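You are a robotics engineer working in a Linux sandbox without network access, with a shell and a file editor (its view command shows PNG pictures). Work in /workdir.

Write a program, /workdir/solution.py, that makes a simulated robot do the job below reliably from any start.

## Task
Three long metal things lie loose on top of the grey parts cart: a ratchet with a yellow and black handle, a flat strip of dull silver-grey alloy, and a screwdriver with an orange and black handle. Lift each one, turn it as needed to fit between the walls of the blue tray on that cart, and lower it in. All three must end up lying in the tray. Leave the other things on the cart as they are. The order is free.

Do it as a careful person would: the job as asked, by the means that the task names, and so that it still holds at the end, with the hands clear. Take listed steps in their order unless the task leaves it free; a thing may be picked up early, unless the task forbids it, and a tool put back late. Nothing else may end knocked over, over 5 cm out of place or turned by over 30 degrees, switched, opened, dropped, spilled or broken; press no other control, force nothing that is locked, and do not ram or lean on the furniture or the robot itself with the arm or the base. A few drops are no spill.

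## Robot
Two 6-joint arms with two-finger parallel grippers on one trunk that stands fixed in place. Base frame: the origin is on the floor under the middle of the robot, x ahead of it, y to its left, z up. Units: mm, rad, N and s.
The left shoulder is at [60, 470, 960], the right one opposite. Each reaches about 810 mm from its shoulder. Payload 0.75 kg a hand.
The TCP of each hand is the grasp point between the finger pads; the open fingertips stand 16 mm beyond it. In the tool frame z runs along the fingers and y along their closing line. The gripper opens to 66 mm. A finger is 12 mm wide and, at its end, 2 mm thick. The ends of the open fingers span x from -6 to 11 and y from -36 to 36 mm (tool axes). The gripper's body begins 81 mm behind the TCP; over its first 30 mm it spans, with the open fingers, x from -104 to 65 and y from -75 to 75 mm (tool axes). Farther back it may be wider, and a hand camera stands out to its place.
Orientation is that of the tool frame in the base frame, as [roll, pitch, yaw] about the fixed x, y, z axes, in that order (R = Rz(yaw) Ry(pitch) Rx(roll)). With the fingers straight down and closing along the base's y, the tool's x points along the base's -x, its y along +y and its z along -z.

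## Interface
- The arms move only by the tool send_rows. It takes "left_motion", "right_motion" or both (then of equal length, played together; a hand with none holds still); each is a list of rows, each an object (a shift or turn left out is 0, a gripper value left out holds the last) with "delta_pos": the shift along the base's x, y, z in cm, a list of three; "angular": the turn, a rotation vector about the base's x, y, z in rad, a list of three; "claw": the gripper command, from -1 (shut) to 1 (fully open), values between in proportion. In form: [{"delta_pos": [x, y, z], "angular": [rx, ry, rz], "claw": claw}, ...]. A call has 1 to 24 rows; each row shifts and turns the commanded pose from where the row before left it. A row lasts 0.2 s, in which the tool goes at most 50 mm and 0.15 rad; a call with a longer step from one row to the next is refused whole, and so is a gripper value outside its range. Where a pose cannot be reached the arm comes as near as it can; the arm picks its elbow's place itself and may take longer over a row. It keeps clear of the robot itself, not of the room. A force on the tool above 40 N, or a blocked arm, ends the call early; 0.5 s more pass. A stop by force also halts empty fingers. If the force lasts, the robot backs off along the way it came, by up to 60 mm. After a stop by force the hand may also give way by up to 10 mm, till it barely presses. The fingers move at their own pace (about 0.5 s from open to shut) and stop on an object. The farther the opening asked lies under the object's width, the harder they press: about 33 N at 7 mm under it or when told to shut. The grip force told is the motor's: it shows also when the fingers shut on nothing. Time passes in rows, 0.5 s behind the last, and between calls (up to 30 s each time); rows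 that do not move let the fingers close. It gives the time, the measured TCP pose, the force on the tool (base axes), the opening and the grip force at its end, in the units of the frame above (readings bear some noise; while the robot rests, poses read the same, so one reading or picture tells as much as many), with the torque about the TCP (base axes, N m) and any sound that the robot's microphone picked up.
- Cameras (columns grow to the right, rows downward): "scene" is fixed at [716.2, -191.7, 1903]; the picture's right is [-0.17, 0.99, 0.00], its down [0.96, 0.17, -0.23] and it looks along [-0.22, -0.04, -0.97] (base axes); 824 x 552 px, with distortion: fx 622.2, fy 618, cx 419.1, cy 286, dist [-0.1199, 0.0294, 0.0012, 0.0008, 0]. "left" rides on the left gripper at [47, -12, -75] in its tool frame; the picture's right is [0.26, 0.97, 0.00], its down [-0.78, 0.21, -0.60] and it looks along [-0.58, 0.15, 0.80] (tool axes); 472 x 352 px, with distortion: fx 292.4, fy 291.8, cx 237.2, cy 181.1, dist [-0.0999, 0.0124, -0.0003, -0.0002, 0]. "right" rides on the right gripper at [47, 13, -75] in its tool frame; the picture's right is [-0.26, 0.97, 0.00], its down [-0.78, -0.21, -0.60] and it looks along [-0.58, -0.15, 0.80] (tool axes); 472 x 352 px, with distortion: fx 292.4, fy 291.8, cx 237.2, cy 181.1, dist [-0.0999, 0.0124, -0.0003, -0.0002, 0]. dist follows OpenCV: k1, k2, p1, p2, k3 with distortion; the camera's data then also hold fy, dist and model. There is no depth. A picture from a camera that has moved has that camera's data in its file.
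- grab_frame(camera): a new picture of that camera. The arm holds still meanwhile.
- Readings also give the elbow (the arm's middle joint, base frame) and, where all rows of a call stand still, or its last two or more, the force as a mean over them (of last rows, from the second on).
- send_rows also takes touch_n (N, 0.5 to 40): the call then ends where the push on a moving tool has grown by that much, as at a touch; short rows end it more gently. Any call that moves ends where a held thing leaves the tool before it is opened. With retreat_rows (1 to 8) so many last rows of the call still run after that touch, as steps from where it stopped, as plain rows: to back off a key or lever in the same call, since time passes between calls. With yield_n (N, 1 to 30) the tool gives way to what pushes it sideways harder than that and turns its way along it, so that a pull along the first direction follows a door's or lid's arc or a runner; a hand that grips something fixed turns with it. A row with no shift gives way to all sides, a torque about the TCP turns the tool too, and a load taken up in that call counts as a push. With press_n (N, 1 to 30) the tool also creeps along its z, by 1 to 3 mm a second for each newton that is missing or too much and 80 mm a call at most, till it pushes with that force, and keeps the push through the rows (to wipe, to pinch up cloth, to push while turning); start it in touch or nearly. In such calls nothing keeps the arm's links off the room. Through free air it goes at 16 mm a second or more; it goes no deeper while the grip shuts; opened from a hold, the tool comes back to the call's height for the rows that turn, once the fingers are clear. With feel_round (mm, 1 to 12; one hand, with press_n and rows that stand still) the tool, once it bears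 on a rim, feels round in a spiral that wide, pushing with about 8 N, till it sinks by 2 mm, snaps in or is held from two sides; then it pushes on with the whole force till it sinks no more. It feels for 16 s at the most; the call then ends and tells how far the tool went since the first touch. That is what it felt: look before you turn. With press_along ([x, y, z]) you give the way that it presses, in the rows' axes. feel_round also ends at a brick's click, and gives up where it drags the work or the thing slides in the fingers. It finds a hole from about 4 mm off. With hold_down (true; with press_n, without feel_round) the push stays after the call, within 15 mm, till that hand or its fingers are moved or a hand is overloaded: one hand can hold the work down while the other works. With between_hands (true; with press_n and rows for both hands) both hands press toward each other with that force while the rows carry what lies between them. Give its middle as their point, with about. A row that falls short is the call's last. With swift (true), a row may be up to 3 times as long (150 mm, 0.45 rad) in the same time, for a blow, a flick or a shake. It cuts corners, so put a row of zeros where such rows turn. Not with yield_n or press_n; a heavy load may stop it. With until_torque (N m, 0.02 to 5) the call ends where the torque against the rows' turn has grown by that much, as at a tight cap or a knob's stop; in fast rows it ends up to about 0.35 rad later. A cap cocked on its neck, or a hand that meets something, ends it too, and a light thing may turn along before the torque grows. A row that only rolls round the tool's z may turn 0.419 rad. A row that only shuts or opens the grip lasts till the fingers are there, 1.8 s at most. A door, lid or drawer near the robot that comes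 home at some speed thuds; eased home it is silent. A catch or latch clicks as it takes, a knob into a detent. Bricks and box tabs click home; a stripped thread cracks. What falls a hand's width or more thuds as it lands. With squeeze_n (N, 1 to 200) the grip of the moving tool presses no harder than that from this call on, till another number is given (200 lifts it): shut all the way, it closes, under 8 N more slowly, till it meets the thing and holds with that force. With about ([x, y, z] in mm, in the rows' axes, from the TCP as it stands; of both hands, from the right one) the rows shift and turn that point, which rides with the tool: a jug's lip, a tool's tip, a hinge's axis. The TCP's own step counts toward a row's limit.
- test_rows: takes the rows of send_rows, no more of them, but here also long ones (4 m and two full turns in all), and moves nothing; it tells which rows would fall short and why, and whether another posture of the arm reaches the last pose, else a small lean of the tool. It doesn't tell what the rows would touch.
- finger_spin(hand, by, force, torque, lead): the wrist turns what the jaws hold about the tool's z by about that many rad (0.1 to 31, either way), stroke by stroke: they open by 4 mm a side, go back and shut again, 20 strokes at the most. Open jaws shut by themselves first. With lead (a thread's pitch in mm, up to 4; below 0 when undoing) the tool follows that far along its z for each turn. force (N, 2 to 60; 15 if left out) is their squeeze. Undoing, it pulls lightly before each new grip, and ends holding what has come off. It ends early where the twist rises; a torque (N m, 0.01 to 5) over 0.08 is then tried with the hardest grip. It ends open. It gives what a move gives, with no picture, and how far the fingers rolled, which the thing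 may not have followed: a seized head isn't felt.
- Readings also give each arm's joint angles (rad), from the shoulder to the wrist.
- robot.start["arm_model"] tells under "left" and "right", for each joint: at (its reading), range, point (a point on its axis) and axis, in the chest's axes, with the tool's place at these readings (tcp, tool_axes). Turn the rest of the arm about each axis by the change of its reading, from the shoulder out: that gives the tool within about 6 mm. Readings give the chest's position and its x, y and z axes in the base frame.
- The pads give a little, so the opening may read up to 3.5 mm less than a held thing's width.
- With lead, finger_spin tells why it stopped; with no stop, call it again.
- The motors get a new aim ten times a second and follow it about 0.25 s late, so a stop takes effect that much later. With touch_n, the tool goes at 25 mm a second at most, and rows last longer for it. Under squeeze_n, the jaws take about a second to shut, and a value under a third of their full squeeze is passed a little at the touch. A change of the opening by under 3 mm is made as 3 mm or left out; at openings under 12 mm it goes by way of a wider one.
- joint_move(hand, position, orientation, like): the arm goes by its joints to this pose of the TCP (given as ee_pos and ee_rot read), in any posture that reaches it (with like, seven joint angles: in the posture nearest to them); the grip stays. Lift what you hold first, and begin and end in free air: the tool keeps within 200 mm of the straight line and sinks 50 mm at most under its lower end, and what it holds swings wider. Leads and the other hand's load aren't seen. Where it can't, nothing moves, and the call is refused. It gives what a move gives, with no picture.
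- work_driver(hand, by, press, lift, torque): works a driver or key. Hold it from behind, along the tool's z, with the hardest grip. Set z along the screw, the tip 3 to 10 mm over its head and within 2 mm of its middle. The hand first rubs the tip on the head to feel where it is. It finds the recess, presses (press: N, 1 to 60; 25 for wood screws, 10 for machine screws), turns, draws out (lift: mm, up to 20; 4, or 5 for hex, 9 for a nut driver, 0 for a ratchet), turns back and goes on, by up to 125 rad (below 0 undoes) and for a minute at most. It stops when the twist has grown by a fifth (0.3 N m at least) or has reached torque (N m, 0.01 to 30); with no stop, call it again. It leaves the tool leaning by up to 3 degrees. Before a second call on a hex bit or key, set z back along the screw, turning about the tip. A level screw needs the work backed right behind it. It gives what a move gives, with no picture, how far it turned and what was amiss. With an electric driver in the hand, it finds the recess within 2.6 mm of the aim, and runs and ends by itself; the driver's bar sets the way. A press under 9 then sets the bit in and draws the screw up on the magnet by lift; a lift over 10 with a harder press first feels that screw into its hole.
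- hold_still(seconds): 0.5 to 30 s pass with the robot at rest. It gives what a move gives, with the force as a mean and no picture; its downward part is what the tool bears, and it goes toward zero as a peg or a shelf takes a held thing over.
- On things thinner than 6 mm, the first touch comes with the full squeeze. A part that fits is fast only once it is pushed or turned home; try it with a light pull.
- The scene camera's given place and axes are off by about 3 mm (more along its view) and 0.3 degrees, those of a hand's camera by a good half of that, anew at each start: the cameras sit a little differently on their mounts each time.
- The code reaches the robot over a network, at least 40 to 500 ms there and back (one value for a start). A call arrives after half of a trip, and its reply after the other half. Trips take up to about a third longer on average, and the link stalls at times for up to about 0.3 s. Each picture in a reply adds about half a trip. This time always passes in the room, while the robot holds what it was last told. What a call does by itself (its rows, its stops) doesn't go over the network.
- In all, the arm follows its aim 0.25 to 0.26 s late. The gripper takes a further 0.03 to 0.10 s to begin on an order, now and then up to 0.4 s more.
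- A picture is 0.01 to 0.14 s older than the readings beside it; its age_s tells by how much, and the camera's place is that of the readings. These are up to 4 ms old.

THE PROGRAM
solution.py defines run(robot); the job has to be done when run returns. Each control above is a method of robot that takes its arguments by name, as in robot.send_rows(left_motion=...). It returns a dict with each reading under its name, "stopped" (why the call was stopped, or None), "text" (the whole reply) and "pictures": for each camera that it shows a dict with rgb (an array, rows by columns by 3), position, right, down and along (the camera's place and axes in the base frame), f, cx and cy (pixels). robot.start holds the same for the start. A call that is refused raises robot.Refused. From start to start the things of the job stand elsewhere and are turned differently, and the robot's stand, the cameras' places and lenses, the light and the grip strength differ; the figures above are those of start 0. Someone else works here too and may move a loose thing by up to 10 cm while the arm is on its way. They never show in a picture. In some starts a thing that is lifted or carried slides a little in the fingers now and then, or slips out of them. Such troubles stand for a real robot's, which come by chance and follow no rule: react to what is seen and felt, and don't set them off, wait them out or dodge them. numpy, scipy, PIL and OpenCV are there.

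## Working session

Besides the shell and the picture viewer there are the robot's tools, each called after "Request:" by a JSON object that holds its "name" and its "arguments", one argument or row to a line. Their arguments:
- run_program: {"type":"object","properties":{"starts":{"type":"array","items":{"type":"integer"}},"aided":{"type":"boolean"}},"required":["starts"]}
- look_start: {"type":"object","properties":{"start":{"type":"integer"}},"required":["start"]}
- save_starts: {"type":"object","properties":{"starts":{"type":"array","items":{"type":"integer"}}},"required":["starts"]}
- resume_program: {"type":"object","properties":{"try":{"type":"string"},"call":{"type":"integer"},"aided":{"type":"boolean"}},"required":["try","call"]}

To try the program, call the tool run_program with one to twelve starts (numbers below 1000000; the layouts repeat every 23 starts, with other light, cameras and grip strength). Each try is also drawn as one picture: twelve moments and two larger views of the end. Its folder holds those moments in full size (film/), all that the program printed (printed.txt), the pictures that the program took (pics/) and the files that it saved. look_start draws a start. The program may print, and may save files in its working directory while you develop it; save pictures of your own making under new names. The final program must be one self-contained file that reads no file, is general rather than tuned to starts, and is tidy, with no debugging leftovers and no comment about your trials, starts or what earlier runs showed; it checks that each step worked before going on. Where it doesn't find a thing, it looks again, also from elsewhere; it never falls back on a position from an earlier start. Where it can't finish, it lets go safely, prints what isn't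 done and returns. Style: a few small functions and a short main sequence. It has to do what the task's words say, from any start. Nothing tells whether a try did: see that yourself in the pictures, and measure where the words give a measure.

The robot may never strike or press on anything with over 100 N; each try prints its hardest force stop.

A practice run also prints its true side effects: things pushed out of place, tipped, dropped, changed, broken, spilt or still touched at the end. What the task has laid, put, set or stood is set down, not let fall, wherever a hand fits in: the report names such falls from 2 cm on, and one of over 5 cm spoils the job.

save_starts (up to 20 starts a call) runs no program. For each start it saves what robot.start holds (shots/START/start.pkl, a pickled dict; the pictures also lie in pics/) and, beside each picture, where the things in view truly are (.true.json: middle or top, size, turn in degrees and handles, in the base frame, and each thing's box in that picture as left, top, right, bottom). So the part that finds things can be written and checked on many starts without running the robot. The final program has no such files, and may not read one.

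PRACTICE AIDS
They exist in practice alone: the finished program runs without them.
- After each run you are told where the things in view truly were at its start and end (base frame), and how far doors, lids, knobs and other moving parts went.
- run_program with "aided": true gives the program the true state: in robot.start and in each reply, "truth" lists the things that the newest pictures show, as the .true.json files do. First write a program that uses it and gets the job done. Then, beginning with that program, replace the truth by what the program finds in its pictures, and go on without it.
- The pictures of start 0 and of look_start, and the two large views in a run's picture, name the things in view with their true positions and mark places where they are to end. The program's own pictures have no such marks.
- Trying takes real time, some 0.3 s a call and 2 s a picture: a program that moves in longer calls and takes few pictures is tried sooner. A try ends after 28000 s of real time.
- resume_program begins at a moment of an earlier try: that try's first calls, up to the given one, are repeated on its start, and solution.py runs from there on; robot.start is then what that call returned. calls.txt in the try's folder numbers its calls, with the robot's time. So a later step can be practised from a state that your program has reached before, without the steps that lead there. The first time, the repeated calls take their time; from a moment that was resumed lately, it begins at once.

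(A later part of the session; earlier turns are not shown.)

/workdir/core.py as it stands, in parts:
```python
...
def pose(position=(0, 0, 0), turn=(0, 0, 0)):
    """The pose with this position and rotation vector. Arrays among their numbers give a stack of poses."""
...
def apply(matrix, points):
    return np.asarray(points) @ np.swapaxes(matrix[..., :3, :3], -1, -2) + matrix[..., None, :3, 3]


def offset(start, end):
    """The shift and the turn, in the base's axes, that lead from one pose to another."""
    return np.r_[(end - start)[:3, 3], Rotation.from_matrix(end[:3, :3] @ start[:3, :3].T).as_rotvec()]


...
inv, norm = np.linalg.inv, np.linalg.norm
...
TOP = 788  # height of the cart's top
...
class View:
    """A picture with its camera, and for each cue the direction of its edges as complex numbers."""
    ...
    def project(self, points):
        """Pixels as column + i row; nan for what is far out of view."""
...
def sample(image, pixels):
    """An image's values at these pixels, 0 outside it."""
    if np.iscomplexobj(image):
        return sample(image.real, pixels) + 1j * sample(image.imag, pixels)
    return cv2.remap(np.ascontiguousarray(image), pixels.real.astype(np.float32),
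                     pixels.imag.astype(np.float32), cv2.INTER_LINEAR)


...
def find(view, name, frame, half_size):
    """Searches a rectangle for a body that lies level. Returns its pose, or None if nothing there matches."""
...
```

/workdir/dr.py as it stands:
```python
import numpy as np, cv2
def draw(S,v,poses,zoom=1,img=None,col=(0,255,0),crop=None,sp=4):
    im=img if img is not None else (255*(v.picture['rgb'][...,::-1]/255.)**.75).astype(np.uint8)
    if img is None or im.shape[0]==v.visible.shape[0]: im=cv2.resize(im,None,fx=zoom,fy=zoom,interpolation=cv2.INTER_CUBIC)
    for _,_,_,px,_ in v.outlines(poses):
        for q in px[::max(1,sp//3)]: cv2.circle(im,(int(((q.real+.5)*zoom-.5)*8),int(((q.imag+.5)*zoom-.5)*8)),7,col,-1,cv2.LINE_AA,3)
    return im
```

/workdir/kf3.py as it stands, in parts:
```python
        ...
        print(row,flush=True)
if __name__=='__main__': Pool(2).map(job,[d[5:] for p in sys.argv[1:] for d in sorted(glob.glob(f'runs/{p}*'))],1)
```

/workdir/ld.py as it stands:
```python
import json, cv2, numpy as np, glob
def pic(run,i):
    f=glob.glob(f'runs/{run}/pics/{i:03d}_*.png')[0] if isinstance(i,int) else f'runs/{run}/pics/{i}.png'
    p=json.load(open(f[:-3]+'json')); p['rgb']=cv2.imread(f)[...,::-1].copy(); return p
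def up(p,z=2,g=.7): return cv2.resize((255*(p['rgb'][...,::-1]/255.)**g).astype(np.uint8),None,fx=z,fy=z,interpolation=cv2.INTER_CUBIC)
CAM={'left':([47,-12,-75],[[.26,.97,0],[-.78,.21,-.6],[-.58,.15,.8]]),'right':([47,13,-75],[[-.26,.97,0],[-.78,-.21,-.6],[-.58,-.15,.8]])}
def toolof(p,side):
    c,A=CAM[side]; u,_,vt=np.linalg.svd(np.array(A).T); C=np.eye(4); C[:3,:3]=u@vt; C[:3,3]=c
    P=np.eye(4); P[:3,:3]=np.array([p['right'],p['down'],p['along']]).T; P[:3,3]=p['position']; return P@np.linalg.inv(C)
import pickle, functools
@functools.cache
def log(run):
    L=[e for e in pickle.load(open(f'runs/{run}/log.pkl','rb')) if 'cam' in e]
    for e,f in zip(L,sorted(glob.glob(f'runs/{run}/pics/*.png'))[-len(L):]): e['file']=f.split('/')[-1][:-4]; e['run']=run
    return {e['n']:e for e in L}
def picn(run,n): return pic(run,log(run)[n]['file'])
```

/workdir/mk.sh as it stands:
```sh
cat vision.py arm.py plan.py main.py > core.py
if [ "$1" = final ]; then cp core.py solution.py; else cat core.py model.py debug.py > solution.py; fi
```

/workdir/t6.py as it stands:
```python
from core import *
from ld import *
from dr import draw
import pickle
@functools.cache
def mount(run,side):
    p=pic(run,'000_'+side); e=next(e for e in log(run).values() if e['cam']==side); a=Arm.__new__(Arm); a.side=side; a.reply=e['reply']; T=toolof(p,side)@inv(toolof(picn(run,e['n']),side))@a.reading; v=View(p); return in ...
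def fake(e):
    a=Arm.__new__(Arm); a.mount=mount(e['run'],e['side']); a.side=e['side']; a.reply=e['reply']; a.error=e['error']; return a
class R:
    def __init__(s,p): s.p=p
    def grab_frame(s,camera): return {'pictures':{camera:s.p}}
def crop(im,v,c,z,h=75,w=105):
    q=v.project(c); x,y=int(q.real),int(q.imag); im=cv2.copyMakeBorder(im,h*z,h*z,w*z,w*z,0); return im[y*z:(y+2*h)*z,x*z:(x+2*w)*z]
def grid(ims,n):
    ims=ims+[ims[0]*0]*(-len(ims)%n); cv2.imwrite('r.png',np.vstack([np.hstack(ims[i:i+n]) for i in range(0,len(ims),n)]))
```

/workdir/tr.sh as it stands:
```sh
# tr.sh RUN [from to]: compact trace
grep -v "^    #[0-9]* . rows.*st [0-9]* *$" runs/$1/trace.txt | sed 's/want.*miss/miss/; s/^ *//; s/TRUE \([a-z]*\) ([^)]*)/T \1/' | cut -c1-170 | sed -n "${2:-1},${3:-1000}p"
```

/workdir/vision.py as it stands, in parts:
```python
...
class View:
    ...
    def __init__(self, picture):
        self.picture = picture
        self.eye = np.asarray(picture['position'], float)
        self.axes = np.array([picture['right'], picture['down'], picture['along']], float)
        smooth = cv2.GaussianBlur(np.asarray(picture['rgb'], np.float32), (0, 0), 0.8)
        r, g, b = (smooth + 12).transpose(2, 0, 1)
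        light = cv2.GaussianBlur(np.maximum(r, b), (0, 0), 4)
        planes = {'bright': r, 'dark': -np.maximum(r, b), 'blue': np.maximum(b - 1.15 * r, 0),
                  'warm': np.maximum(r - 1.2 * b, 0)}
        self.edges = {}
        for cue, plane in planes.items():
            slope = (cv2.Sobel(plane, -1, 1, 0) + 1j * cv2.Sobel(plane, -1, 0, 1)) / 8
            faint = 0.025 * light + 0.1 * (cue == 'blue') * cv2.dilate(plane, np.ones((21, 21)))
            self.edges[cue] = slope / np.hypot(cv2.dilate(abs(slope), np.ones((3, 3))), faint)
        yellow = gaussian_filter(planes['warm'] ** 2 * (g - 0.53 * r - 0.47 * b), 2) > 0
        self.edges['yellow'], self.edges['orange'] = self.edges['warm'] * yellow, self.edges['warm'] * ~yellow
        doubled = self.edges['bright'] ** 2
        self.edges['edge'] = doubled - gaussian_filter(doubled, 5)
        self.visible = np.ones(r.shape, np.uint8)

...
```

Request:
{"name": "run_program", "arguments": {
  "starts": [32,34,35,36,38,39,40,41,42,44,45,46],
  "aided": true
}}

```text
start 32: the program ran to its end; ended at 685 s after 411 calls; force stops 0; side effects: none; picture: runs/018_start32/film.png
truly, at the start (base frame, mm): ratchet middle [582.0, 28.0, 804.0], turned -132.0 degrees; parts tray middle [464.0, 136.0, 811.0], turned -42.0 degrees; dull alloy trim strip middle [612.0, 238.0, 795.0], turned -42.0 degrees; cross screwdriver middle [376.0, -21.0, 803.0], turned -42.0 degrees; shampoo bottle middle [687.0, -258.0, 885.0], turned -132.0 degrees
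truly, at the end (base frame, mm): ratchet middle [501.0, 105.0, 808.0], turned -131.0 degrees; parts tray middle [466.0, 139.0, 811.0], turned -43.0 degrees; dull alloy trim strip middle [443.0, 156.0, 799.0], turned -135.0 degrees; cross screwdriver middle [376.0, -21.0, 803.0], turned -42.0 degrees
PLAN #3 ratch  12.8 l1 s  33 p   0 at   2 -47 | st 570 tw   90 r  32 c  4 | st 464 tw   94 r  30 c 22
PLAN #42 strip   6.2 l1 s  32 p  -5 at   1  44 | st 550 tw  -22 r   1 c  4 | st 504 tw   95 r  -6 c  9
  pinch False 54
PLAN #58 strip  17.5 l0 s  20 p -20 at  -0  45 | st 517 tw  149 r   2 c  3 | st 525 tw   74 r  10 c  8
PLAN #98 strip   0.2 l0 s   3 p  -2 at   0   1 | st 488 tw   90 r   1 c 12 | st 510 tw  -90 r   3 c  8
  pinch False 119
PLAN #123 strip   5.3 l1 s   6 p  -3 at   1   1 | st 488 tw  -91 r   1 c 13 | st 509 tw   91 r   4 c  8
  pinch False 146
PLAN #151 strip  15.2 l0 s   1 p   1 at  -0   1 | st 484 tw   93 r  -0 c 12 | st 510 tw   89 r  -4 c  7
  pinch False 172
PLAN #176 strip  20.2 l1 s  -3 p   1 at   0   1 | st 483 tw  -86 r  -0 c 12 | st 507 tw  -91 r  -4 c  8
  pinch False 194
PLAN #199 strip  30.2 l0 s   1 p   4 at   0  -0 | st 479 tw   97 r  -0 c 10 | st 508 tw   91 r  -4 c  7
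  pinch False 215
PLAN #219 strip  35.2 l0 s   4 p  -5 at   0   1 | st 485 tw   90 r   1 c 11 | st 511 tw  -88 r   2 c  8
  pinch False 240
PLAN #244 strip  35.2 l1 s   2 p  -3 at  -1   1 | st 485 tw  -89 r   1 c 11 | st 507 tw   91 r   4 c  8
  pinch False 265
PLAN #270 strip  35.8 r0 s -55 p  32 at  -6   7 | st 572 tw  -18 r  11 c  6 | st 558 tw  -22 r  -2 c  5
  pinch False 288
PLAN #293 strip  23.1 l1 s -84 p  -5 PULL -36  -2 | st 487 tw  -81 r   1 c  8 | st 493 tw  -77 r   1 c  7
  pinch False 316
PLAN #321 strip  23.5 l0 s  79 p  -7 PULL -36   1 | st 497 tw   79 r  -0 c  7 | st 488 tw   83 r  -0 c 14
  pinch False 338
PLAN #342 strip  23.3 l0 s -85 p  -5 PULL -37  -1 | st 491 tw   99 r   2 c  8 | st 496 tw  103 r   2 c  7
  pinch False 360
PLAN #364 strip  24.3 l1 s  81 p  13 PULL -36  -2 | st 487 tw  -81 r  -0 c  6 | st 486 tw  -77 r  -0 c 16
  pinch False 381
PLAN #386 strip  40.2 l1 s   2 p  -3 at  -0   1 | st 491 tw  -90 r   1 c 15 | st 510 tw   89 r   3 c  8
  pinch False 406
Not done: the screwdriver is not in the tray.

start 34: the program ran to its end; ended at 202 s after 116 calls; force stops 0; side effects: none; picture: runs/018_start34/film.png
truly, at the start (base frame, mm): ratchet middle [622.0, -78.0, 804.0], turned -138.0 degrees; parts tray middle [516.0, 42.0, 811.0], turned -48.0 degrees; dull alloy trim strip middle [673.0, 128.0, 795.0], turned -48.0 degrees; cross screwdriver middle [412.0, -104.0, 803.0], turned -48.0 degrees; measuring set case middle [454.0, -897.0, 820.0], turned -138.0 degrees; taped air hose coil middle [534.0, -1078.0, 1191.0], turned -138.0 degrees
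truly, at the end (base frame, mm): ratchet middle [544.0, -1.0, 808.0], turned -139.0 degrees; parts tray middle [514.0, 45.0, 811.0], turned -49.0 degrees; dull alloy trim strip middle [522.0, 36.0, 799.0], turned 41.0 degrees; cross screwdriver middle [478.0, 78.0, 807.0], turned 43.0 degrees; shampoo bottle middle [697.0, -373.0, 885.0], turned -138.0 degrees
PLAN #3 strip  35.3 l1 s  52 p -27 at   1  -4 | st 568 tw  -32 r   1 c  0 | st 556 tw  121 r  22 c  7
PLAN #41 screw  26.0 r0 s -42 p  22 at  -7  44 | st 529 tw -116 r   1 c  0 | st 565 tw   -7 r  11 c  6
PLAN #77 ratch  19.1 r1 s  32 p -28 at  -5 -56 | st 557 tw   -3 r  14 c 16 | st 556 tw  -18 r  14 c  2

start 35: the program ran to its end; ended at 203 s after 121 calls; force stops 0; side effects: none; picture: runs/018_start35/film.png
truly, at the start (base frame, mm): ratchet middle [609.0, -80.0, 804.0], turned -138.0 degrees; parts tray middle [502.0, 39.0, 811.0], turned -48.0 degrees; dull alloy trim strip middle [658.0, 127.0, 795.0], turned -48.0 degrees; cross screwdriver middle [399.0, -109.0, 803.0], turned -48.0 degrees
truly, at the end (base frame, mm): ratchet middle [533.0, 0.0, 808.0], turned -137.0 degrees; parts tray middle [502.0, 41.0, 811.0], turned -48.0 degrees; dull alloy trim strip middle [503.0, 40.0, 799.0], turned 44.0 degrees; cross screwdriver middle [462.0, 77.0, 807.0], turned 41.0 degrees; shampoo bottle middle [688.0, -374.0, 885.0], turned -138.0 degrees
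PLAN #3 strip  36.6 l1 s  56 p -25 at  -1   4 | st 568 tw  -29 r   1 c  1 | st 551 tw  123 r  23 c 11
PLAN #46 screw  23.1 r0 s -43 p  18 at  -7  47 | st 518 tw -113 r  -0 c  1 | st 565 tw   -8 r  11 c  4
PLAN #85 ratch   7.5 r1 s  32 p -28 at  -2 -51 | st 549 tw    1 r  11 c 20 | st 548 tw  -14 r  12 c  5

start 36: the program ran to its end; ended at 339 s after 193 calls; force stops 0; side effects: none; picture: runs/018_start36/film.png
truly, at the start (base frame, mm): ratchet middle [635.0, 92.0, 804.0], turned -94.0 degrees; parts tray middle [476.0, 104.0, 811.0], turned -4.0 degrees; dull alloy trim strip middle [529.0, 275.0, 795.0], turned -4.0 degrees; cross screwdriver middle [502.0, -74.0, 803.0], turned -4.0 degrees
truly, at the end (base frame, mm): ratchet middle [539.0, 119.0, 808.0], turned -87.0 degrees; parts tray middle [483.0, 123.0, 811.0], turned 2.0 degrees; dull alloy trim strip middle [442.0, 121.0, 799.0], turned 93.0 degrees; cross screwdriver middle [494.0, 120.0, 807.0], turned 84.0 degrees
PLAN #3 ratch  23.0 l1 s -66 p  22 PULL -46  -8 | st 567 tw   95 r  20 c  7 | st 546 tw   87 r  20 c  3
PLAN #26 screw  22.8 r0 s -41 p  17 at  -6  -1 | st 529 tw  -63 r  -2 c  2 | st 564 tw   25 r -26 c  9
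PLAN #68 ratch  17.5 l0 s  34 p  25 at   1  42 | st 569 tw  -81 r  24 c  4 | st 483 tw  -73 r   2 c  5
  pinch False 86
PLAN #91 ratch  34.8 l1 s -67 p  29 PULL -80   0 | st 566 tw   91 r  20 c  5 | st 542 tw   78 r  20 c  6
PLAN #114 ratch  38.4 l1 s  31 p  28 at  -3 -55 | st 570 tw   98 r  22 c  1 | st 533 tw  108 r   6 c  1
PLAN #155 strip  39.1 l1 s -61 p   1 at   1  44 | st 567 tw   16 r   1 c  0 | st 487 tw  123 r  -8 c  9

start 38: the program ran to its end; ended at 301 s after 171 calls; force stops 0; side effects: none; picture: runs/018_start38/film.png
truly, at the start (base frame, mm): ratchet middle [586.0, -99.0, 804.0], turned -142.0 degrees; parts tray middle [487.0, 27.0, 811.0], turned -52.0 degrees; dull alloy trim strip middle [649.0, 104.0, 795.0], turned -52.0 degrees; cross screwdriver middle [374.0, -113.0, 803.0], turned -52.0 degrees; shampoo bottle middle [643.0, -398.0, 885.0], turned -142.0 degrees
truly, at the end (base frame, mm): ratchet middle [445.0, 77.0, 808.0], turned -142.0 degrees; parts tray middle [477.0, 38.0, 811.0], turned -52.0 degrees; dull alloy trim strip middle [475.0, 43.0, 799.0], turned 39.0 degrees; cross screwdriver middle [509.0, 5.0, 807.0], turned 37.0 degrees; shampoo bottle middle [633.0, -385.0, 885.0], turned -142.0 degrees
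PLAN #3 strip  35.2 l1 s  50 p -26 at   0   0 | st 567 tw  -32 r  -0 c  0 | st 542 tw  117 r  20 c 12
  pinch False 20
PLAN #24 screw  14.6 r0 s -41 p  17 at   1 -43 | st 507 tw -119 r  -0 c  2 | st 557 tw  -17 r  -7 c  7
PLAN #63 ratch   2.7 r1 s  33 p -25 at  -1  46 | st 534 tw   11 r  -5 c 34 | st 547 tw  -14 r -11 c  8
PLAN #103 strip  68.2 l0 s  95 p -29 PULL  70   2 | st 565 tw  141 r   3 c  1 | st 504 tw  130 r   3 c  1
PLAN #129 strip  31.3 l0 s  46 p -24 at   1   3 | st 568 tw  142 r   7 c  2 | st 553 tw  -70 r  12 c  3

start 39: the program ran to its end; ended at 313 s after 194 calls; force stops 0; side effects: none; picture: runs/018_start39/film.png
truly, at the start (base frame, mm): ratchet middle [580.0, -1.0, 804.0], turned -129.0 degrees; parts tray middle [455.0, 99.0, 811.0], turned -39.0 degrees; dull alloy trim strip middle [595.0, 211.0, 795.0], turned -39.0 degrees; cross screwdriver middle [377.0, -62.0, 803.0], turned -39.0 degrees; shampoo bottle middle [703.0, -279.0, 885.0], turned -129.0 degrees
truly, at the end (base frame, mm): ratchet middle [491.0, 61.0, 808.0], turned -129.0 degrees; parts tray middle [458.0, 97.0, 811.0], turned -39.0 degrees; dull alloy trim strip middle [420.0, 126.0, 799.0], turned -128.0 degrees; cross screwdriver middle [459.0, 101.0, 807.0], turned 52.0 degrees
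PLAN #3 screw   8.0 l0 s -40 p   8 at   1  -0 | st 552 tw   24 r  -2 c  3 | st 530 tw  107 r  -5 c 33
PLAN #42 ratch  25.6 r1 s  34 p -29 at   2 -51 | st 558 tw   -4 r  18 c 10 | st 561 tw   -4 r   3 c  1
  put False 60
PLAN #64 ratch  40.8 r1 s  36 p -29 at  -6 -51 | st 557 tw   -8 r  19 c  8 | st 556 tw   -4 r   5 c  2
  put False 87
PLAN #94 ratch  38.0 r1 s  39 p -31 PULL  12  -7 | st 550 tw   11 r   3 c 21 | st 537 tw   10 r   3 c 15
PLAN #115 ratch  34.3 r1 s  35 p -26 at -10 -51 | st 553 tw   -2 r  13 c 11 | st 562 tw   -3 r   5 c  2
PLAN #153 strip   6.9 l1 s  25 p  -5 at   1  45 | st 546 tw  -14 r  -1 c  3 | st 512 tw  -92 r   6 c  7

start 40: the program ran to its end; ended at 226 s after 145 calls; force stops 0; side effects: none; picture: runs/018_start40/film.png
truly, at the start (base frame, mm): ratchet middle [599.0, -55.0, 804.0], turned -129.0 degrees; parts tray middle [475.0, 46.0, 811.0], turned -39.0 degrees; dull alloy trim strip middle [617.0, 156.0, 795.0], turned -39.0 degrees; cross screwdriver middle [395.0, -115.0, 803.0], turned -39.0 degrees; shampoo bottle middle [719.0, -335.0, 885.0], turned -129.0 degrees; grease tin middle [794.0, -228.0, 828.0], turned -129.0 degrees
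truly, at the end (base frame, mm): ratchet middle [476.0, 42.0, 808.0], turned -130.0 degrees; parts tray middle [474.0, 49.0, 811.0], turned -39.0 degrees; dull alloy trim strip middle [443.0, 75.0, 799.0], turned -131.0 degrees; cross screwdriver middle [517.0, 17.0, 800.0], turned 52.0 degrees
PLAN #3 strip  14.4 l1 s  47 p -11 at   1  42 | st 558 tw  -12 r  -1 c  3 | st 552 tw  -96 r  -0 c  6
PLAN #42 screw  16.6 r0 s -41 p  16 at  -0  -4 | st 494 tw -106 r  -2 c  2 | st 559 tw    2 r   1 c  5
  put False 66
PLAN #70 screw  22.1 r0 s -39 p  20 at   0 -46 | st 493 tw  -90 r  -7 c  1 | st 554 tw   -6 r -14 c  7
PLAN #105 ratch   7.6 r1 s  34 p -26 at  -2  -4 | st 552 tw   10 r  12 c 21 | st 540 tw   -8 r   8 c  5

start 41: the program ran to its end; ended at 207 s after 127 calls; force stops 0; side effects: none; picture: runs/018_start41/film.png
truly, at the start (base frame, mm): ratchet middle [571.0, 41.0, 804.0], turned -139.0 degrees; parts tray middle [467.0, 162.0, 811.0], turned -49.0 degrees; dull alloy trim strip middle [625.0, 246.0, 795.0], turned -49.0 degrees; cross screwdriver middle [360.0, 18.0, 803.0], turned -49.0 degrees; shampoo bottle middle [641.0, -255.0, 885.0], turned -139.0 degrees; grease tin middle [733.0, -163.0, 828.0], turned -139.0 degrees
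truly, at the end (base frame, mm): ratchet middle [495.0, 123.0, 808.0], turned -137.0 degrees; parts tray middle [468.0, 161.0, 811.0], turned -49.0 degrees; dull alloy trim strip middle [441.0, 199.0, 799.0], turned 42.0 degrees; cross screwdriver middle [468.0, 157.0, 807.0], turned -139.0 degrees; shampoo bottle middle [642.0, -256.0, 885.0], turned -139.0 degrees
PLAN #3 strip   8.0 l1 s  37 p  -6 at  -0  44 | st 553 tw  -32 r   1 c  3 | st 472 tw   88 r  -4 c  7
PLAN #42 screw   6.1 l0 s -40 p  -0 at   0  -2 | st 503 tw    7 r  -0 c  3 | st 534 tw -105 r  -5 c  7
PLAN #83 ratch   6.5 l0 s  32 p  -0 at   0 -49 | st 559 tw -101 r  29 c  7 | st 464 tw -103 r  24 c  7

start 42: the program ran to its end; ended at 229 s after 132 calls; force stops 0; side effects: none; picture: runs/018_start42/film.png
truly, at the start (base frame, mm): ratchet middle [564.0, -19.0, 804.0], turned -140.0 degrees; parts tray middle [462.0, 104.0, 811.0], turned -50.0 degrees; dull alloy trim strip middle [622.0, 186.0, 795.0], turned -50.0 degrees; cross screwdriver middle [353.0, -38.0, 803.0], turned -50.0 degrees; shampoo bottle middle [629.0, -316.0, 885.0], turned -140.0 degrees; grease tin middle [722.0, -225.0, 828.0], turned -140.0 degrees
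truly, at the end (base frame, mm): ratchet middle [463.0, 99.0, 808.0], turned -141.0 degrees; parts tray middle [461.0, 105.0, 811.0], turned -50.0 degrees; dull alloy trim strip middle [435.0, 138.0, 799.0], turned 39.0 degrees; cross screwdriver middle [494.0, 68.0, 807.0], turned 40.0 degrees; shampoo bottle middle [629.0, -316.0, 885.0], turned -140.0 degrees
PLAN #3 strip  12.1 l1 s  40 p -13 at   1  43 | st 553 tw  -30 r  -0 c  2 | st 522 tw   95 r  -7 c  8
PLAN #42 screw   6.5 l0 s -40 p   2 at  -0 -46 | st 541 tw   11 r  -1 c  3 | st 545 tw   89 r -12 c  9
  pinch False 46
PLAN #50 screw  31.7 l0 s -42 p   6 at   1 -46 | st 548 tw    1 r -16 c  0 | st 513 tw   95 r -21 c 13
PLAN #90 ratch  18.5 r1 s  34 p -34 at  -4  -2 | st 529 tw  -19 r   8 c 18 | st 564 tw  -34 r   8 c  2

start 44: the program ran to its end; ended at 216 s after 122 calls; force stops 0; side effects: none; picture: runs/018_start44/film.png
truly, at the start (base frame, mm): ratchet middle [593.0, -74.0, 804.0], turned -135.0 degrees; parts tray middle [480.0, 40.0, 811.0], turned -45.0 degrees; dull alloy trim strip middle [632.0, 135.0, 795.0], turned -45.0 degrees; cross screwdriver middle [384.0, -113.0, 803.0], turned -45.0 degrees; shampoo bottle middle [685.0, -363.0, 885.0], turned -135.0 degrees
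truly, at the end (base frame, mm): ratchet middle [518.0, 7.0, 808.0], turned -135.0 degrees; parts tray middle [482.0, 41.0, 811.0], turned -45.0 degrees; dull alloy trim strip middle [483.0, 41.0, 799.0], turned -133.0 degrees; cross screwdriver middle [440.0, 74.0, 807.0], turned 45.0 degrees; shampoo bottle middle [685.0, -363.0, 885.0], turned -135.0 degrees
PLAN #3 strip  18.8 l1 s  44 p -19 at   1   2 | st 559 tw  -20 r  -0 c  2 | st 551 tw -114 r -17 c 21
PLAN #43 screw  19.0 r0 s -41 p  16 at  -6  47 | st 501 tw -110 r  -2 c  2 | st 558 tw   -5 r  11 c  4
PLAN #85 ratch   5.5 r1 s  32 p -23 at   0 -49 | st 551 tw    1 r  13 c 17 | st 549 tw   -9 r  10 c  5

start 45: the program ran to its end; ended at 190 s after 127 calls; force stops 0; side effects: none; picture: runs/018_start45/film.png
truly, at the start (base frame, mm): ratchet middle [585.0, -51.0, 804.0], turned -132.0 degrees; parts tray middle [466.0, 57.0, 811.0], turned -42.0 degrees; dull alloy trim strip middle [614.0, 160.0, 795.0], turned -42.0 degrees; cross screwdriver middle [379.0, -100.0, 803.0], turned -42.0 degrees; shampoo bottle middle [691.0, -336.0, 885.0], turned -132.0 degrees
truly, at the end (base frame, mm): ratchet middle [500.0, 23.0, 808.0], turned -132.0 degrees; parts tray middle [464.0, 60.0, 811.0], turned -42.0 degrees; dull alloy trim strip middle [429.0, 86.0, 799.0], turned 48.0 degrees; cross screwdriver middle [464.0, 56.0, 807.0], turned -131.0 degrees; shampoo bottle middle [691.0, -336.0, 885.0], turned -132.0 degrees
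PLAN #3 screw  12.5 l0 s -41 p  15 at  -1   1 | st 558 tw   25 r  -0 c  2 | st 545 tw -104 r   8 c 29
PLAN #45 strip  11.6 l1 s  40 p -11 at  -3  43 | st 556 tw  -16 r  -1 c  3 | st 545 tw  106 r  -1 c  6
PLAN #83 ratch   4.2 r1 s  33 p -27 at  -3 -48 | st 544 tw    3 r  10 c 22 | st 536 tw  -15 r  11 c  7

start 46: the program ran to its end; ended at 219 s after 129 calls; force stops 0; side effects: none; picture: runs/018_start46/film.png
truly, at the start (base frame, mm): ratchet middle [601.0, -42.0, 804.0], turned -141.0 degrees; parts tray middle [500.0, 82.0, 811.0], turned -51.0 degrees; dull alloy trim strip middle [660.0, 162.0, 795.0], turned -51.0 degrees; cross screwdriver middle [389.0, -60.0, 803.0], turned -51.0 degrees
truly, at the end (base frame, mm): ratchet middle [493.0, 86.0, 808.0], turned -140.0 degrees; parts tray middle [498.0, 85.0, 811.0], turned -51.0 degrees; dull alloy trim strip middle [471.0, 118.0, 799.0], turned 39.0 degrees; cross screwdriver middle [534.0, 43.0, 807.0], turned 33.0 degrees; shampoo bottle middle [663.0, -340.0, 885.0], turned -141.0 degrees
PLAN #3 strip  22.8 l1 s  49 p -20 at   1  44 | st 568 tw  -33 r  -1 c  2 | st 553 tw   97 r  -5 c  6
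PLAN #39 screw  11.9 l0 s -40 p   8 at  -1 -45 | st 553 tw    7 r  -2 c  3 | st 549 tw   94 r -21 c 15
PLAN #78 ratch  25.0 r1 s  33 p -35 at  -1   1 | st 547 tw   23 r -17 c 44 | st 566 tw  -28 r   0 c  2
  pinch False 83
PLAN #87 ratch  28.9 r1 s  33 p -35 at  -3   1 | st 490 tw   29 r -14 c 25 | st 567 tw  -28 r   1 c  2
```

```bash
cd /workdir && sh tr.sh 018_start32 | grep -v "^find.*\(cart\|screw\)" | awk '/PLAN #42/{p=1} /PLAN #151/{p=0} p' | cut -c1-150
```

```text
PLAN #42 strip   6.2 l1 s  32 p  -5 at   1  44 | st 550 tw  -22 r   1 c  4 | st 504 tw   95 r  -6 c  9
miss [-2.0 2.3 -14.1 | 0.1 1.9 -0.2]
miss [0.6 -0.0 -1.5 | 0.2 0.2 -0.3]
locate #46 err [-6.3 -3.4 3.2 | 2.1 -1.1 -0.4] car 0.95/115 tra 0.48/66 str 0.87/171 rat 0.61/20
miss [0.7 0.6 3.6 | -0.2 -0.8 0.3]
locate #48 err [-6.3 -2.4 3.5 | 2.3 -1.1 -0.4] car 0.94/114 tra 0.39/65 str 0.83/184 rat 0.66/22
miss [-1.9 0.3 -1.4 | 0.2 0.3 0.2]
miss [1.1 -0.1 -1.1 | -0.2 -0.2 0.0]
locate #51 err [-5.5 -1.3 2.9 | 2.3 -1.2 -0.3] car 0.90/106 tra 0.32/65 str 0.81/209
miss [-3.1 0.9 -0.6 | 0.2 0.3 -0.1]
miss [0.7 -0.6 0.4 | 0.0 0.1 -0.0]
locate #54 err [-5.9 -1.3 3.0 | 2.3 -1.0 -0.1] car 0.83/96 tra 0.02/67 str 0.79/225
pinch False 54
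miss [5.1 -2.1 -2.2 | 0.2 0.2 -0.3]
miss [0.7 -0.9 16.7 | -0.3 -2.3 -0.1]
find #58 tray [459.7 135.1 788. ] 47.5 pitch 0
find #58 ratchet [  0.9 -48.3  16. ] -178.8 pitch 0
find #58 strip [173.6 -39.7   7. ] 89.8 pitch 0
PLAN #58 strip  17.5 l0 s  20 p -20 at  -0  45 | st 517 tw  149 r   2 c  3 | st 525 tw   74 r  10 c  8
miss [-1.9 -0.7 -12.4 | 1.8 2.8 -0.5]
miss [-0.2 0.2 -2.5 | 0.2 0.4 0.0]
locate #63 err [-3.7 -2.5 6.5 | 1.0 -2.0 -1.1] car 0.91/86 tra 0.32/177 rat 0.42/60 str 0.82/161
miss [0.8 -0.4 1.8 | 0.1 -0.9 0.1]
locate #65 err [-2.3 -2.7 6.3 | 1.1 -1.5 -0.9] car 0.80/95 tra 0.29/172 rat 0.48/66 str 0.83/195
miss [-1.1 -0.3 0.6 | 0.0 -0.1 0.1]
locate #67 err [-1.8 -2.1 5.4 | 1.5 -1.5 -0.6] car 0.80/34 tra 0.25/147 rat 0.54/49 str 0.86/220
miss [-1.8 0.2 -1.5 | -0.1 0.4 -0.2]
miss [2.0 -1.1 2.3 | -0.3 -0.2 0.1]
miss [-2.2 1.0 -2.9 | 0.0 0.3 0.0]
locate #71 err [-1.8 -1.7 5.0 | 1.4 -1.5 -0.6] car 0.73/33 tra 0.33/105 rat 0.16/37 str 0.85/244
miss [2.8 0.2 0.3 | 0.2 -0.3 -0.0]
miss [-1.0 -0.2 -2.7 | 0.3 0.3 0.0]
miss [-0.8 -0.4 4.6 | -0.4 -0.0 0.0]
miss [1.0 -0.2 4.6 | -0.0 -0.2 0.1]
slide #78 strip 1.1
pinch True 78
miss [-0.3 0.2 -8.4 | 0.7 1.0 -0.1]
T strip uvz [ 42.4 174.1  82. ] yaw 0.0 tilt 1 z 74.0..91.0
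miss [0.8 1.6 0.6 | -0.1 -2.1 0.3]
T strip uvz [-47.6  -3.9  94. ] yaw -90.0 tilt 6 z 83.0..104.0
inhand #83 [0.2 0.6 -6.2 | 0.0 0.3 -0.3] 0.87
locate #83 err [-3.8 -4.0 0.4 | 1.0 0.2 -0.8] car 0.88/31 tra 0.16/4 rat 0.56/64
scene fit [-0.7 2.3 0.0 | 0.0 0.0 -0.3] 0.88/42 at [-2.2 46.6 97.3]
miss [-1.5 2.0 4.8 | -0.2 -0.4 -0.1]
miss [0.1 -1.3 0.9 | -0.0 0.0 -0.2]
T strip uvz [-45.5  -3.3  74. ] yaw -90.0 tilt 6 z 64.0..84.0
inhand #87 [0.7 0.9 -6.2 | -0.0 0.8 -0.4] 0.87
locate #87 err [-3.7 -3.2 -0.4 | 0.7 0.2 -0.9] car 0.92/82 tra 0.72/168 rat 0.84/48
scene fit [-1.2 1.3 -0.0 | 0.0 0.0 -0.1] 0.87/41 at [-1.7 44.4 77. ]
miss [-1.3 1.8 -0.7 | -0.0 0.4 -0.3]
miss [2.0 -1.0 0.8 | -0.0 -0.4 0.2]
miss [-1.3 0.4 -1.3 | -0.0 0.4 0.1]
T strip uvz [-47.5  -1.1  58. ] yaw -90.0 tilt 7 z 48.0..69.0
inhand #92 [0.6 0.7 -6.4 | 0.0 0.7 -0.4] 0.91
locate #92 err [-4.7 -2.0 -0.1 | 0.5 0.2 -0.9] car 0.91/79 tra 0.72/158 rat 0.80/35
scene fit [-1.5 0.1 0.0 | -0.0 -0.0 0.0] 0.90/40 at [-1.  46.8 61.2]
miss [-0.5 -0.1 1.3 | 0.3 -0.3 -0.2]
miss [0.1 0.8 3.7 | -0.6 0.0 -0.0]
put True 94
miss [2.7 -3.4 -4.7 | -0.1 0.2 0.1]
miss [2.1 0.6 12.0 | -1.4 -1.0 0.1]
T strip uvz [-46.8  -0.4  11. ] yaw -91.0 tilt 0 z 4.0..18.0
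find #98 tray [459.7 135.1 788. ] 47.5 pitch 0
find #98 ratchet [  0.9 -48.3  16. ] -178.9 pitch 0
find #98 strip [44.7 42.1 35. ] -1.5 pitch 11
PLAN #98 strip   0.2 l0 s   3 p  -2 at   0   1 | st 488 tw   90 r   1 c 12 | st 510 tw  -90 r   3 c  8
miss [-1.5 -0.2 -10.2 | 1.8 0.9 -0.2]
miss [-0.3 0.0 -1.1 | -0.1 0.3 0.2]
locate #102 err [-6.2 -2.5 -3.0 | 0.3 -0.9 -0.9] car 0.87/94 tra 0.76/195 rat 0.06/12 str 0.59/176
miss [-1.7 0.9 -0.5 | 0.2 -0.1 -0.2]
miss [1.4 -0.2 0.7 | -0.3 -0.0 0.2]
locate #105 err [-6.3 -2.9 -2.8 | 0.5 -0.8 -1.0] car 0.86/95 tra 0.73/152 rat 0.22/22 str 0.59/182
miss [-0.3 3.0 -1.4 | 0.4 0.0 0.1]
miss [0.4 -2.2 0.6 | -0.2 0.0 -0.1]
miss [0.1 -1.2 -0.5 | -0.2 0.0 0.1]
locate #109 err [-5.8 -2.7 -2.2 | 0.5 -0.5 -0.9] car 0.83/99 tra 0.71/163 rat 0.03/10 str 0.60/200
miss [-2.3 2.5 0.5 | 0.3 -0.1 -0.0]
miss [2.2 -1.3 1.2 | -0.3 0.1 0.0]
miss [-0.6 -0.0 -1.6 | 0.2 0.0 0.1]
locate #113 err [-5.3 -2.5 -1.7 | 0.3 -0.4 -0.8] car 0.80/104 tra 0.69/178 rat 0.00/1 str 0.52/215
miss [0.5 -0.3 2.5 | -0.3 -0.6 -0.4]
miss [-2.9 1.5 -1.6 | 0.2 0.5 0.2]
miss [1.9 -2.4 3.0 | -0.1 -0.2 0.0]
slide #119 strip -47.0
pinch False 119
miss [3.3 -1.9 -1.3 | -0.1 -0.5 -0.2]
miss [2.0 -0.7 11.4 | -1.8 -0.8 0.3]
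find #123 tray [459.7 135.1 788. ] 47.5 pitch 0
find #123 ratchet [  0.9 -48.3  16. ] -178.8 pitch 0
find #123 strip [44.5 42.1 35. ] -1.4 pitch 11
PLAN #123 strip   5.3 l1 s   6 p  -3 at   1   1 | st 488 tw  -91 r   1 c 13 | st 509 tw   91 r   4 c  8
miss [-0.4 1.1 -10.9 | 0.6 2.8 -0.0]
miss [-1.1 1.1 -1.3 | 0.1 -0.1 0.0]
locate #128 err [-4.3 -1.7 0.4 | 0.0 -0.2 -0.9] car 0.85/100 tra 0.80/188 scr 0.41/57 rat 0.38/47 str 0.75/154
miss [-1.9 -0.2 0.9 | 0.0 0.1 0.1]
miss [2.9 -1.7 0.3 | -0.2 -0.2 -0.3]
miss [-2.2 1.2 -1.8 | 0.3 0.2 0.2]
locate #132 err [-5.0 -3.4 1.2 | 0.7 -0.5 -1.2] car 0.91/32 tra 0.74/95 scr 0.15/39 rat 0.39/61 str 0.73/181
miss [-1.4 1.4 0.6 | 0.1 -0.0 -0.2]
miss [1.1 -0.8 0.8 | -0.5 0.2 0.2]
locate #135 err [-5.0 -4.2 2.6 | 1.2 -0.3 -1.2] car 0.87/33 tra 0.77/66 scr 0.00/14 rat 0.33/52 str 0.73/197
miss [-1.4 1.1 -1.1 | 0.2 0.1 -0.2]
miss [0.3 -0.2 0.1 | -0.1 -0.2 0.4]
locate #138 err [-4.6 -4.5 3.9 | 2.0 -0.2 -1.3] car 0.92/33 tra 0.74/65 rat 0.29/39 str 0.76/218
miss [-0.6 1.4 0.4 | 0.1 -0.1 -0.3]
miss [1.4 -1.6 0.8 | 0.1 -0.1 -0.3]
miss [-0.3 -0.1 -1.7 | -0.1 0.2 0.1]
miss [-0.4 2.0 1.0 | -0.0 -0.1 0.2]
miss [0.5 -2.1 2.5 | -0.1 -0.3 -0.1]
T strip uvz [-45.4  -1.9  11. ] yaw -91.0 tilt 0 z 4.0..18.0
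slide #146 strip -45.3
pinch False 146
miss [2.7 -1.3 0.9 | 0.2 -0.3 0.2]
miss [0.4 -0.2 9.8 | -0.4 -2.7 -0.4]
find #151 tray [459.7 135.1 788. ] 47.5 pitch 0
find #151 ratchet [  0.9 -48.3  16. ] -178.8 pitch 0
find #151 strip [44.7 41.2 35. ] -1.0 pitch 11
```

```bash
cd /workdir && export OMP_NUM_THREADS=1 && python vw.py 018_start32 54 67 98 119
```

```text
(no output)
```

View /workdir/r.png

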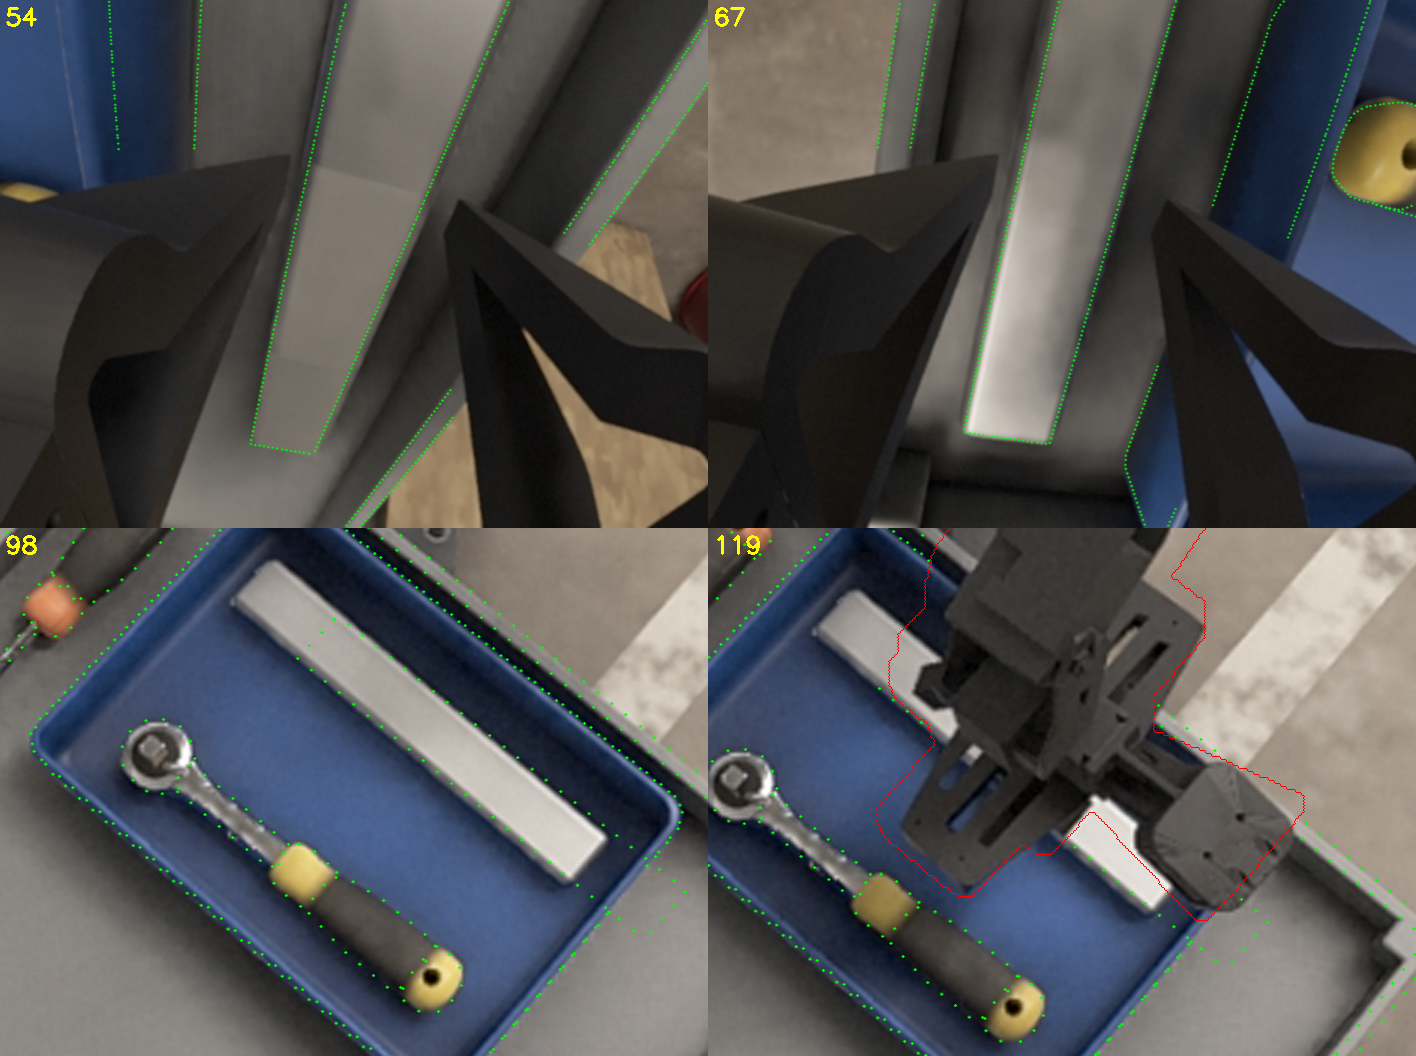

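```bash
cd /workdir && export OMP_NUM_THREADS=1 && cat > t11.py <<'E'
from t6 import *
import core,sys
np.set_printoptions(precision=1,suppress=True,linewidth=200)
run,n,name=sys.argv[1],int(sys.argv[2]),sys.argv[3]
v=View(picn(run,n)); C=find(v,'cart',pose((600,0,TOP)),(500,600)); T=find(v,'tray',C,(320,240))
s0=core.settle
def st(v,n,p,*a):
    r=s0(v,n,p,*a); f=lambda p:np.r_[(inv(T)@p)[:2,3],np.degrees(offset(T,p)[5])]
    print(f(p),f(r[0]),len(r[1]),round(float((r[1]-.25).sum()),1)); return r
core.settle=st; P=find(v,name,C,(320,240))
ys=np.arange(-24,24.1,1.5)
for x in (-60,0,40):
    px=v.project(apply(P,[(x,y,6.5) for y in ys])); print(sample(v.picture['rgb'][...,0],px[None])[0])
E
python t11.py 018_start32 98 strip
```

```text
[44.7 48.7  0.3] [44.7 47.5 -0. ] 112 44.3
[56.7 48.8  0.3] [56.8 47.5  0.2] 113 40.4
[68.7 48.9  0.3] [69.3 47.6  0.3] 113 36.5
[80.7 48.9  0.3] [84.2 47.7  0.4] 114 35.3
[92.7 49.   0.3] [93.5 48.   0.6] 114 35.4
[104.7  49.    0.3] [109.3  48.2   0.8] 115 28.9
[116.7  49.1   0.3] [110.7  48.3   0.8] 115 28.3
[128.7  49.1   0.3] [126.2  48.5   0.9] 115 19.1
[140.7  49.2   0.3] [140.7  48.9   1.1] 116 13.6
[ 25  22  22  17  20  46  73  94 134 151 151 150 149 150 152 154 152 152 154 154 152 148 143 143 151 117  44  12  14  16  14  14  14]
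[ 23  20  14  12  28  63  88 131 180 192 189 190 188 188 190 189 187 187 186 184 181 177 173 183 192 128  42  12  14  15  15  14  14]
[ 23  21  16  15  46  82 103 153 204 205 204 204 202 203 203 203 201 200 202 202 199 196 193 209 197 112  24  12  13  11  13  12  10]
```

```bash
cd /workdir && export OMP_NUM_THREADS=1 && cat > mv.py <<'E'
"""when did the tray truly move"""
import sys; from ld import *
for p in sys.argv[1:]:
  for d in sorted(glob.glob(f'runs/{p}*')):
    last=None
    for n,e in log(d[5:]).items():
        t=e['truth'].get('tray')
        if t and last and np.hypot(t[0]-last[0][0],t[1]-last[0][1])>4.5: print(d[5:],last[1:],'->',n,e['stage'],e['cam'],e['plan'] and e['plan'][0][0] if not isinstance(e['plan'][0],float) else e['plan'][1],np.subtract(t,last[0])[[0,1,3]])
        if t: last=(t,n,e['stage'])
E
python mv.py 010 012 013 014 018
```

```text
010_start18 (7, 'pick') -> 10 pick left strip [ 21. -38.   0.]
010_start19 (64, 'put') -> 69 put right ratchet [-65.  46.   0.]
010_start19 (73, 'put') -> 80 put scene ratchet [-5. -3.  0.]
010_start19 (88, 'pick') -> 94 pick scene screwdriver [ 4. -4.  0.]
010_start19 (102, 'pick') -> 108 pick scene screwdriver [ 4. -5.  0.]
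010_start19 (119, 'pick') -> 125 pick scene screwdriver [ 7. -5.  0.]
013_start19 (3, 'survey') -> 7 pinch left strip [ 18. -24.   0.]
014_start27 (32, 'put') -> 39 survey scene strip [-3.  4.  1.]
014_start28 (221, 'pinch') -> 225 pinch scene ratchet [16. -9. -3.]
014_start37 (152, 'put') -> 160 survey scene strip [-2.  6.  2.]
018_start32 (377, 'pinch') -> 386 survey scene strip [ 5.  3. -1.]
018_start36 (86, 'pinch') -> 91 survey scene ratchet [-6.  1.  2.]
018_start36 (109, 'pinch') -> 114 survey scene ratchet [12. 20.  5.]
018_start38 (123, 'pinch') -> 129 survey scene strip [-11.  11.   0.]
```

```bash
cd /workdir && export OMP_NUM_THREADS=1 && sed -i 's/0.1 \* (cue/0.0 * (cue/' vision.py && sh mk.sh && for r in 014 018 010; do python tt.py $r 2>&1 | sed 's/np.float64//g' | cut -c1-150 | grep -v "minq 0.[5-9]. \[\]$"; done
```

```text
010_start9 18 med [ 2.7  -0.08 -0.35  0.59] sd [0.44 0.21 0.23] minq 0.49 []
```

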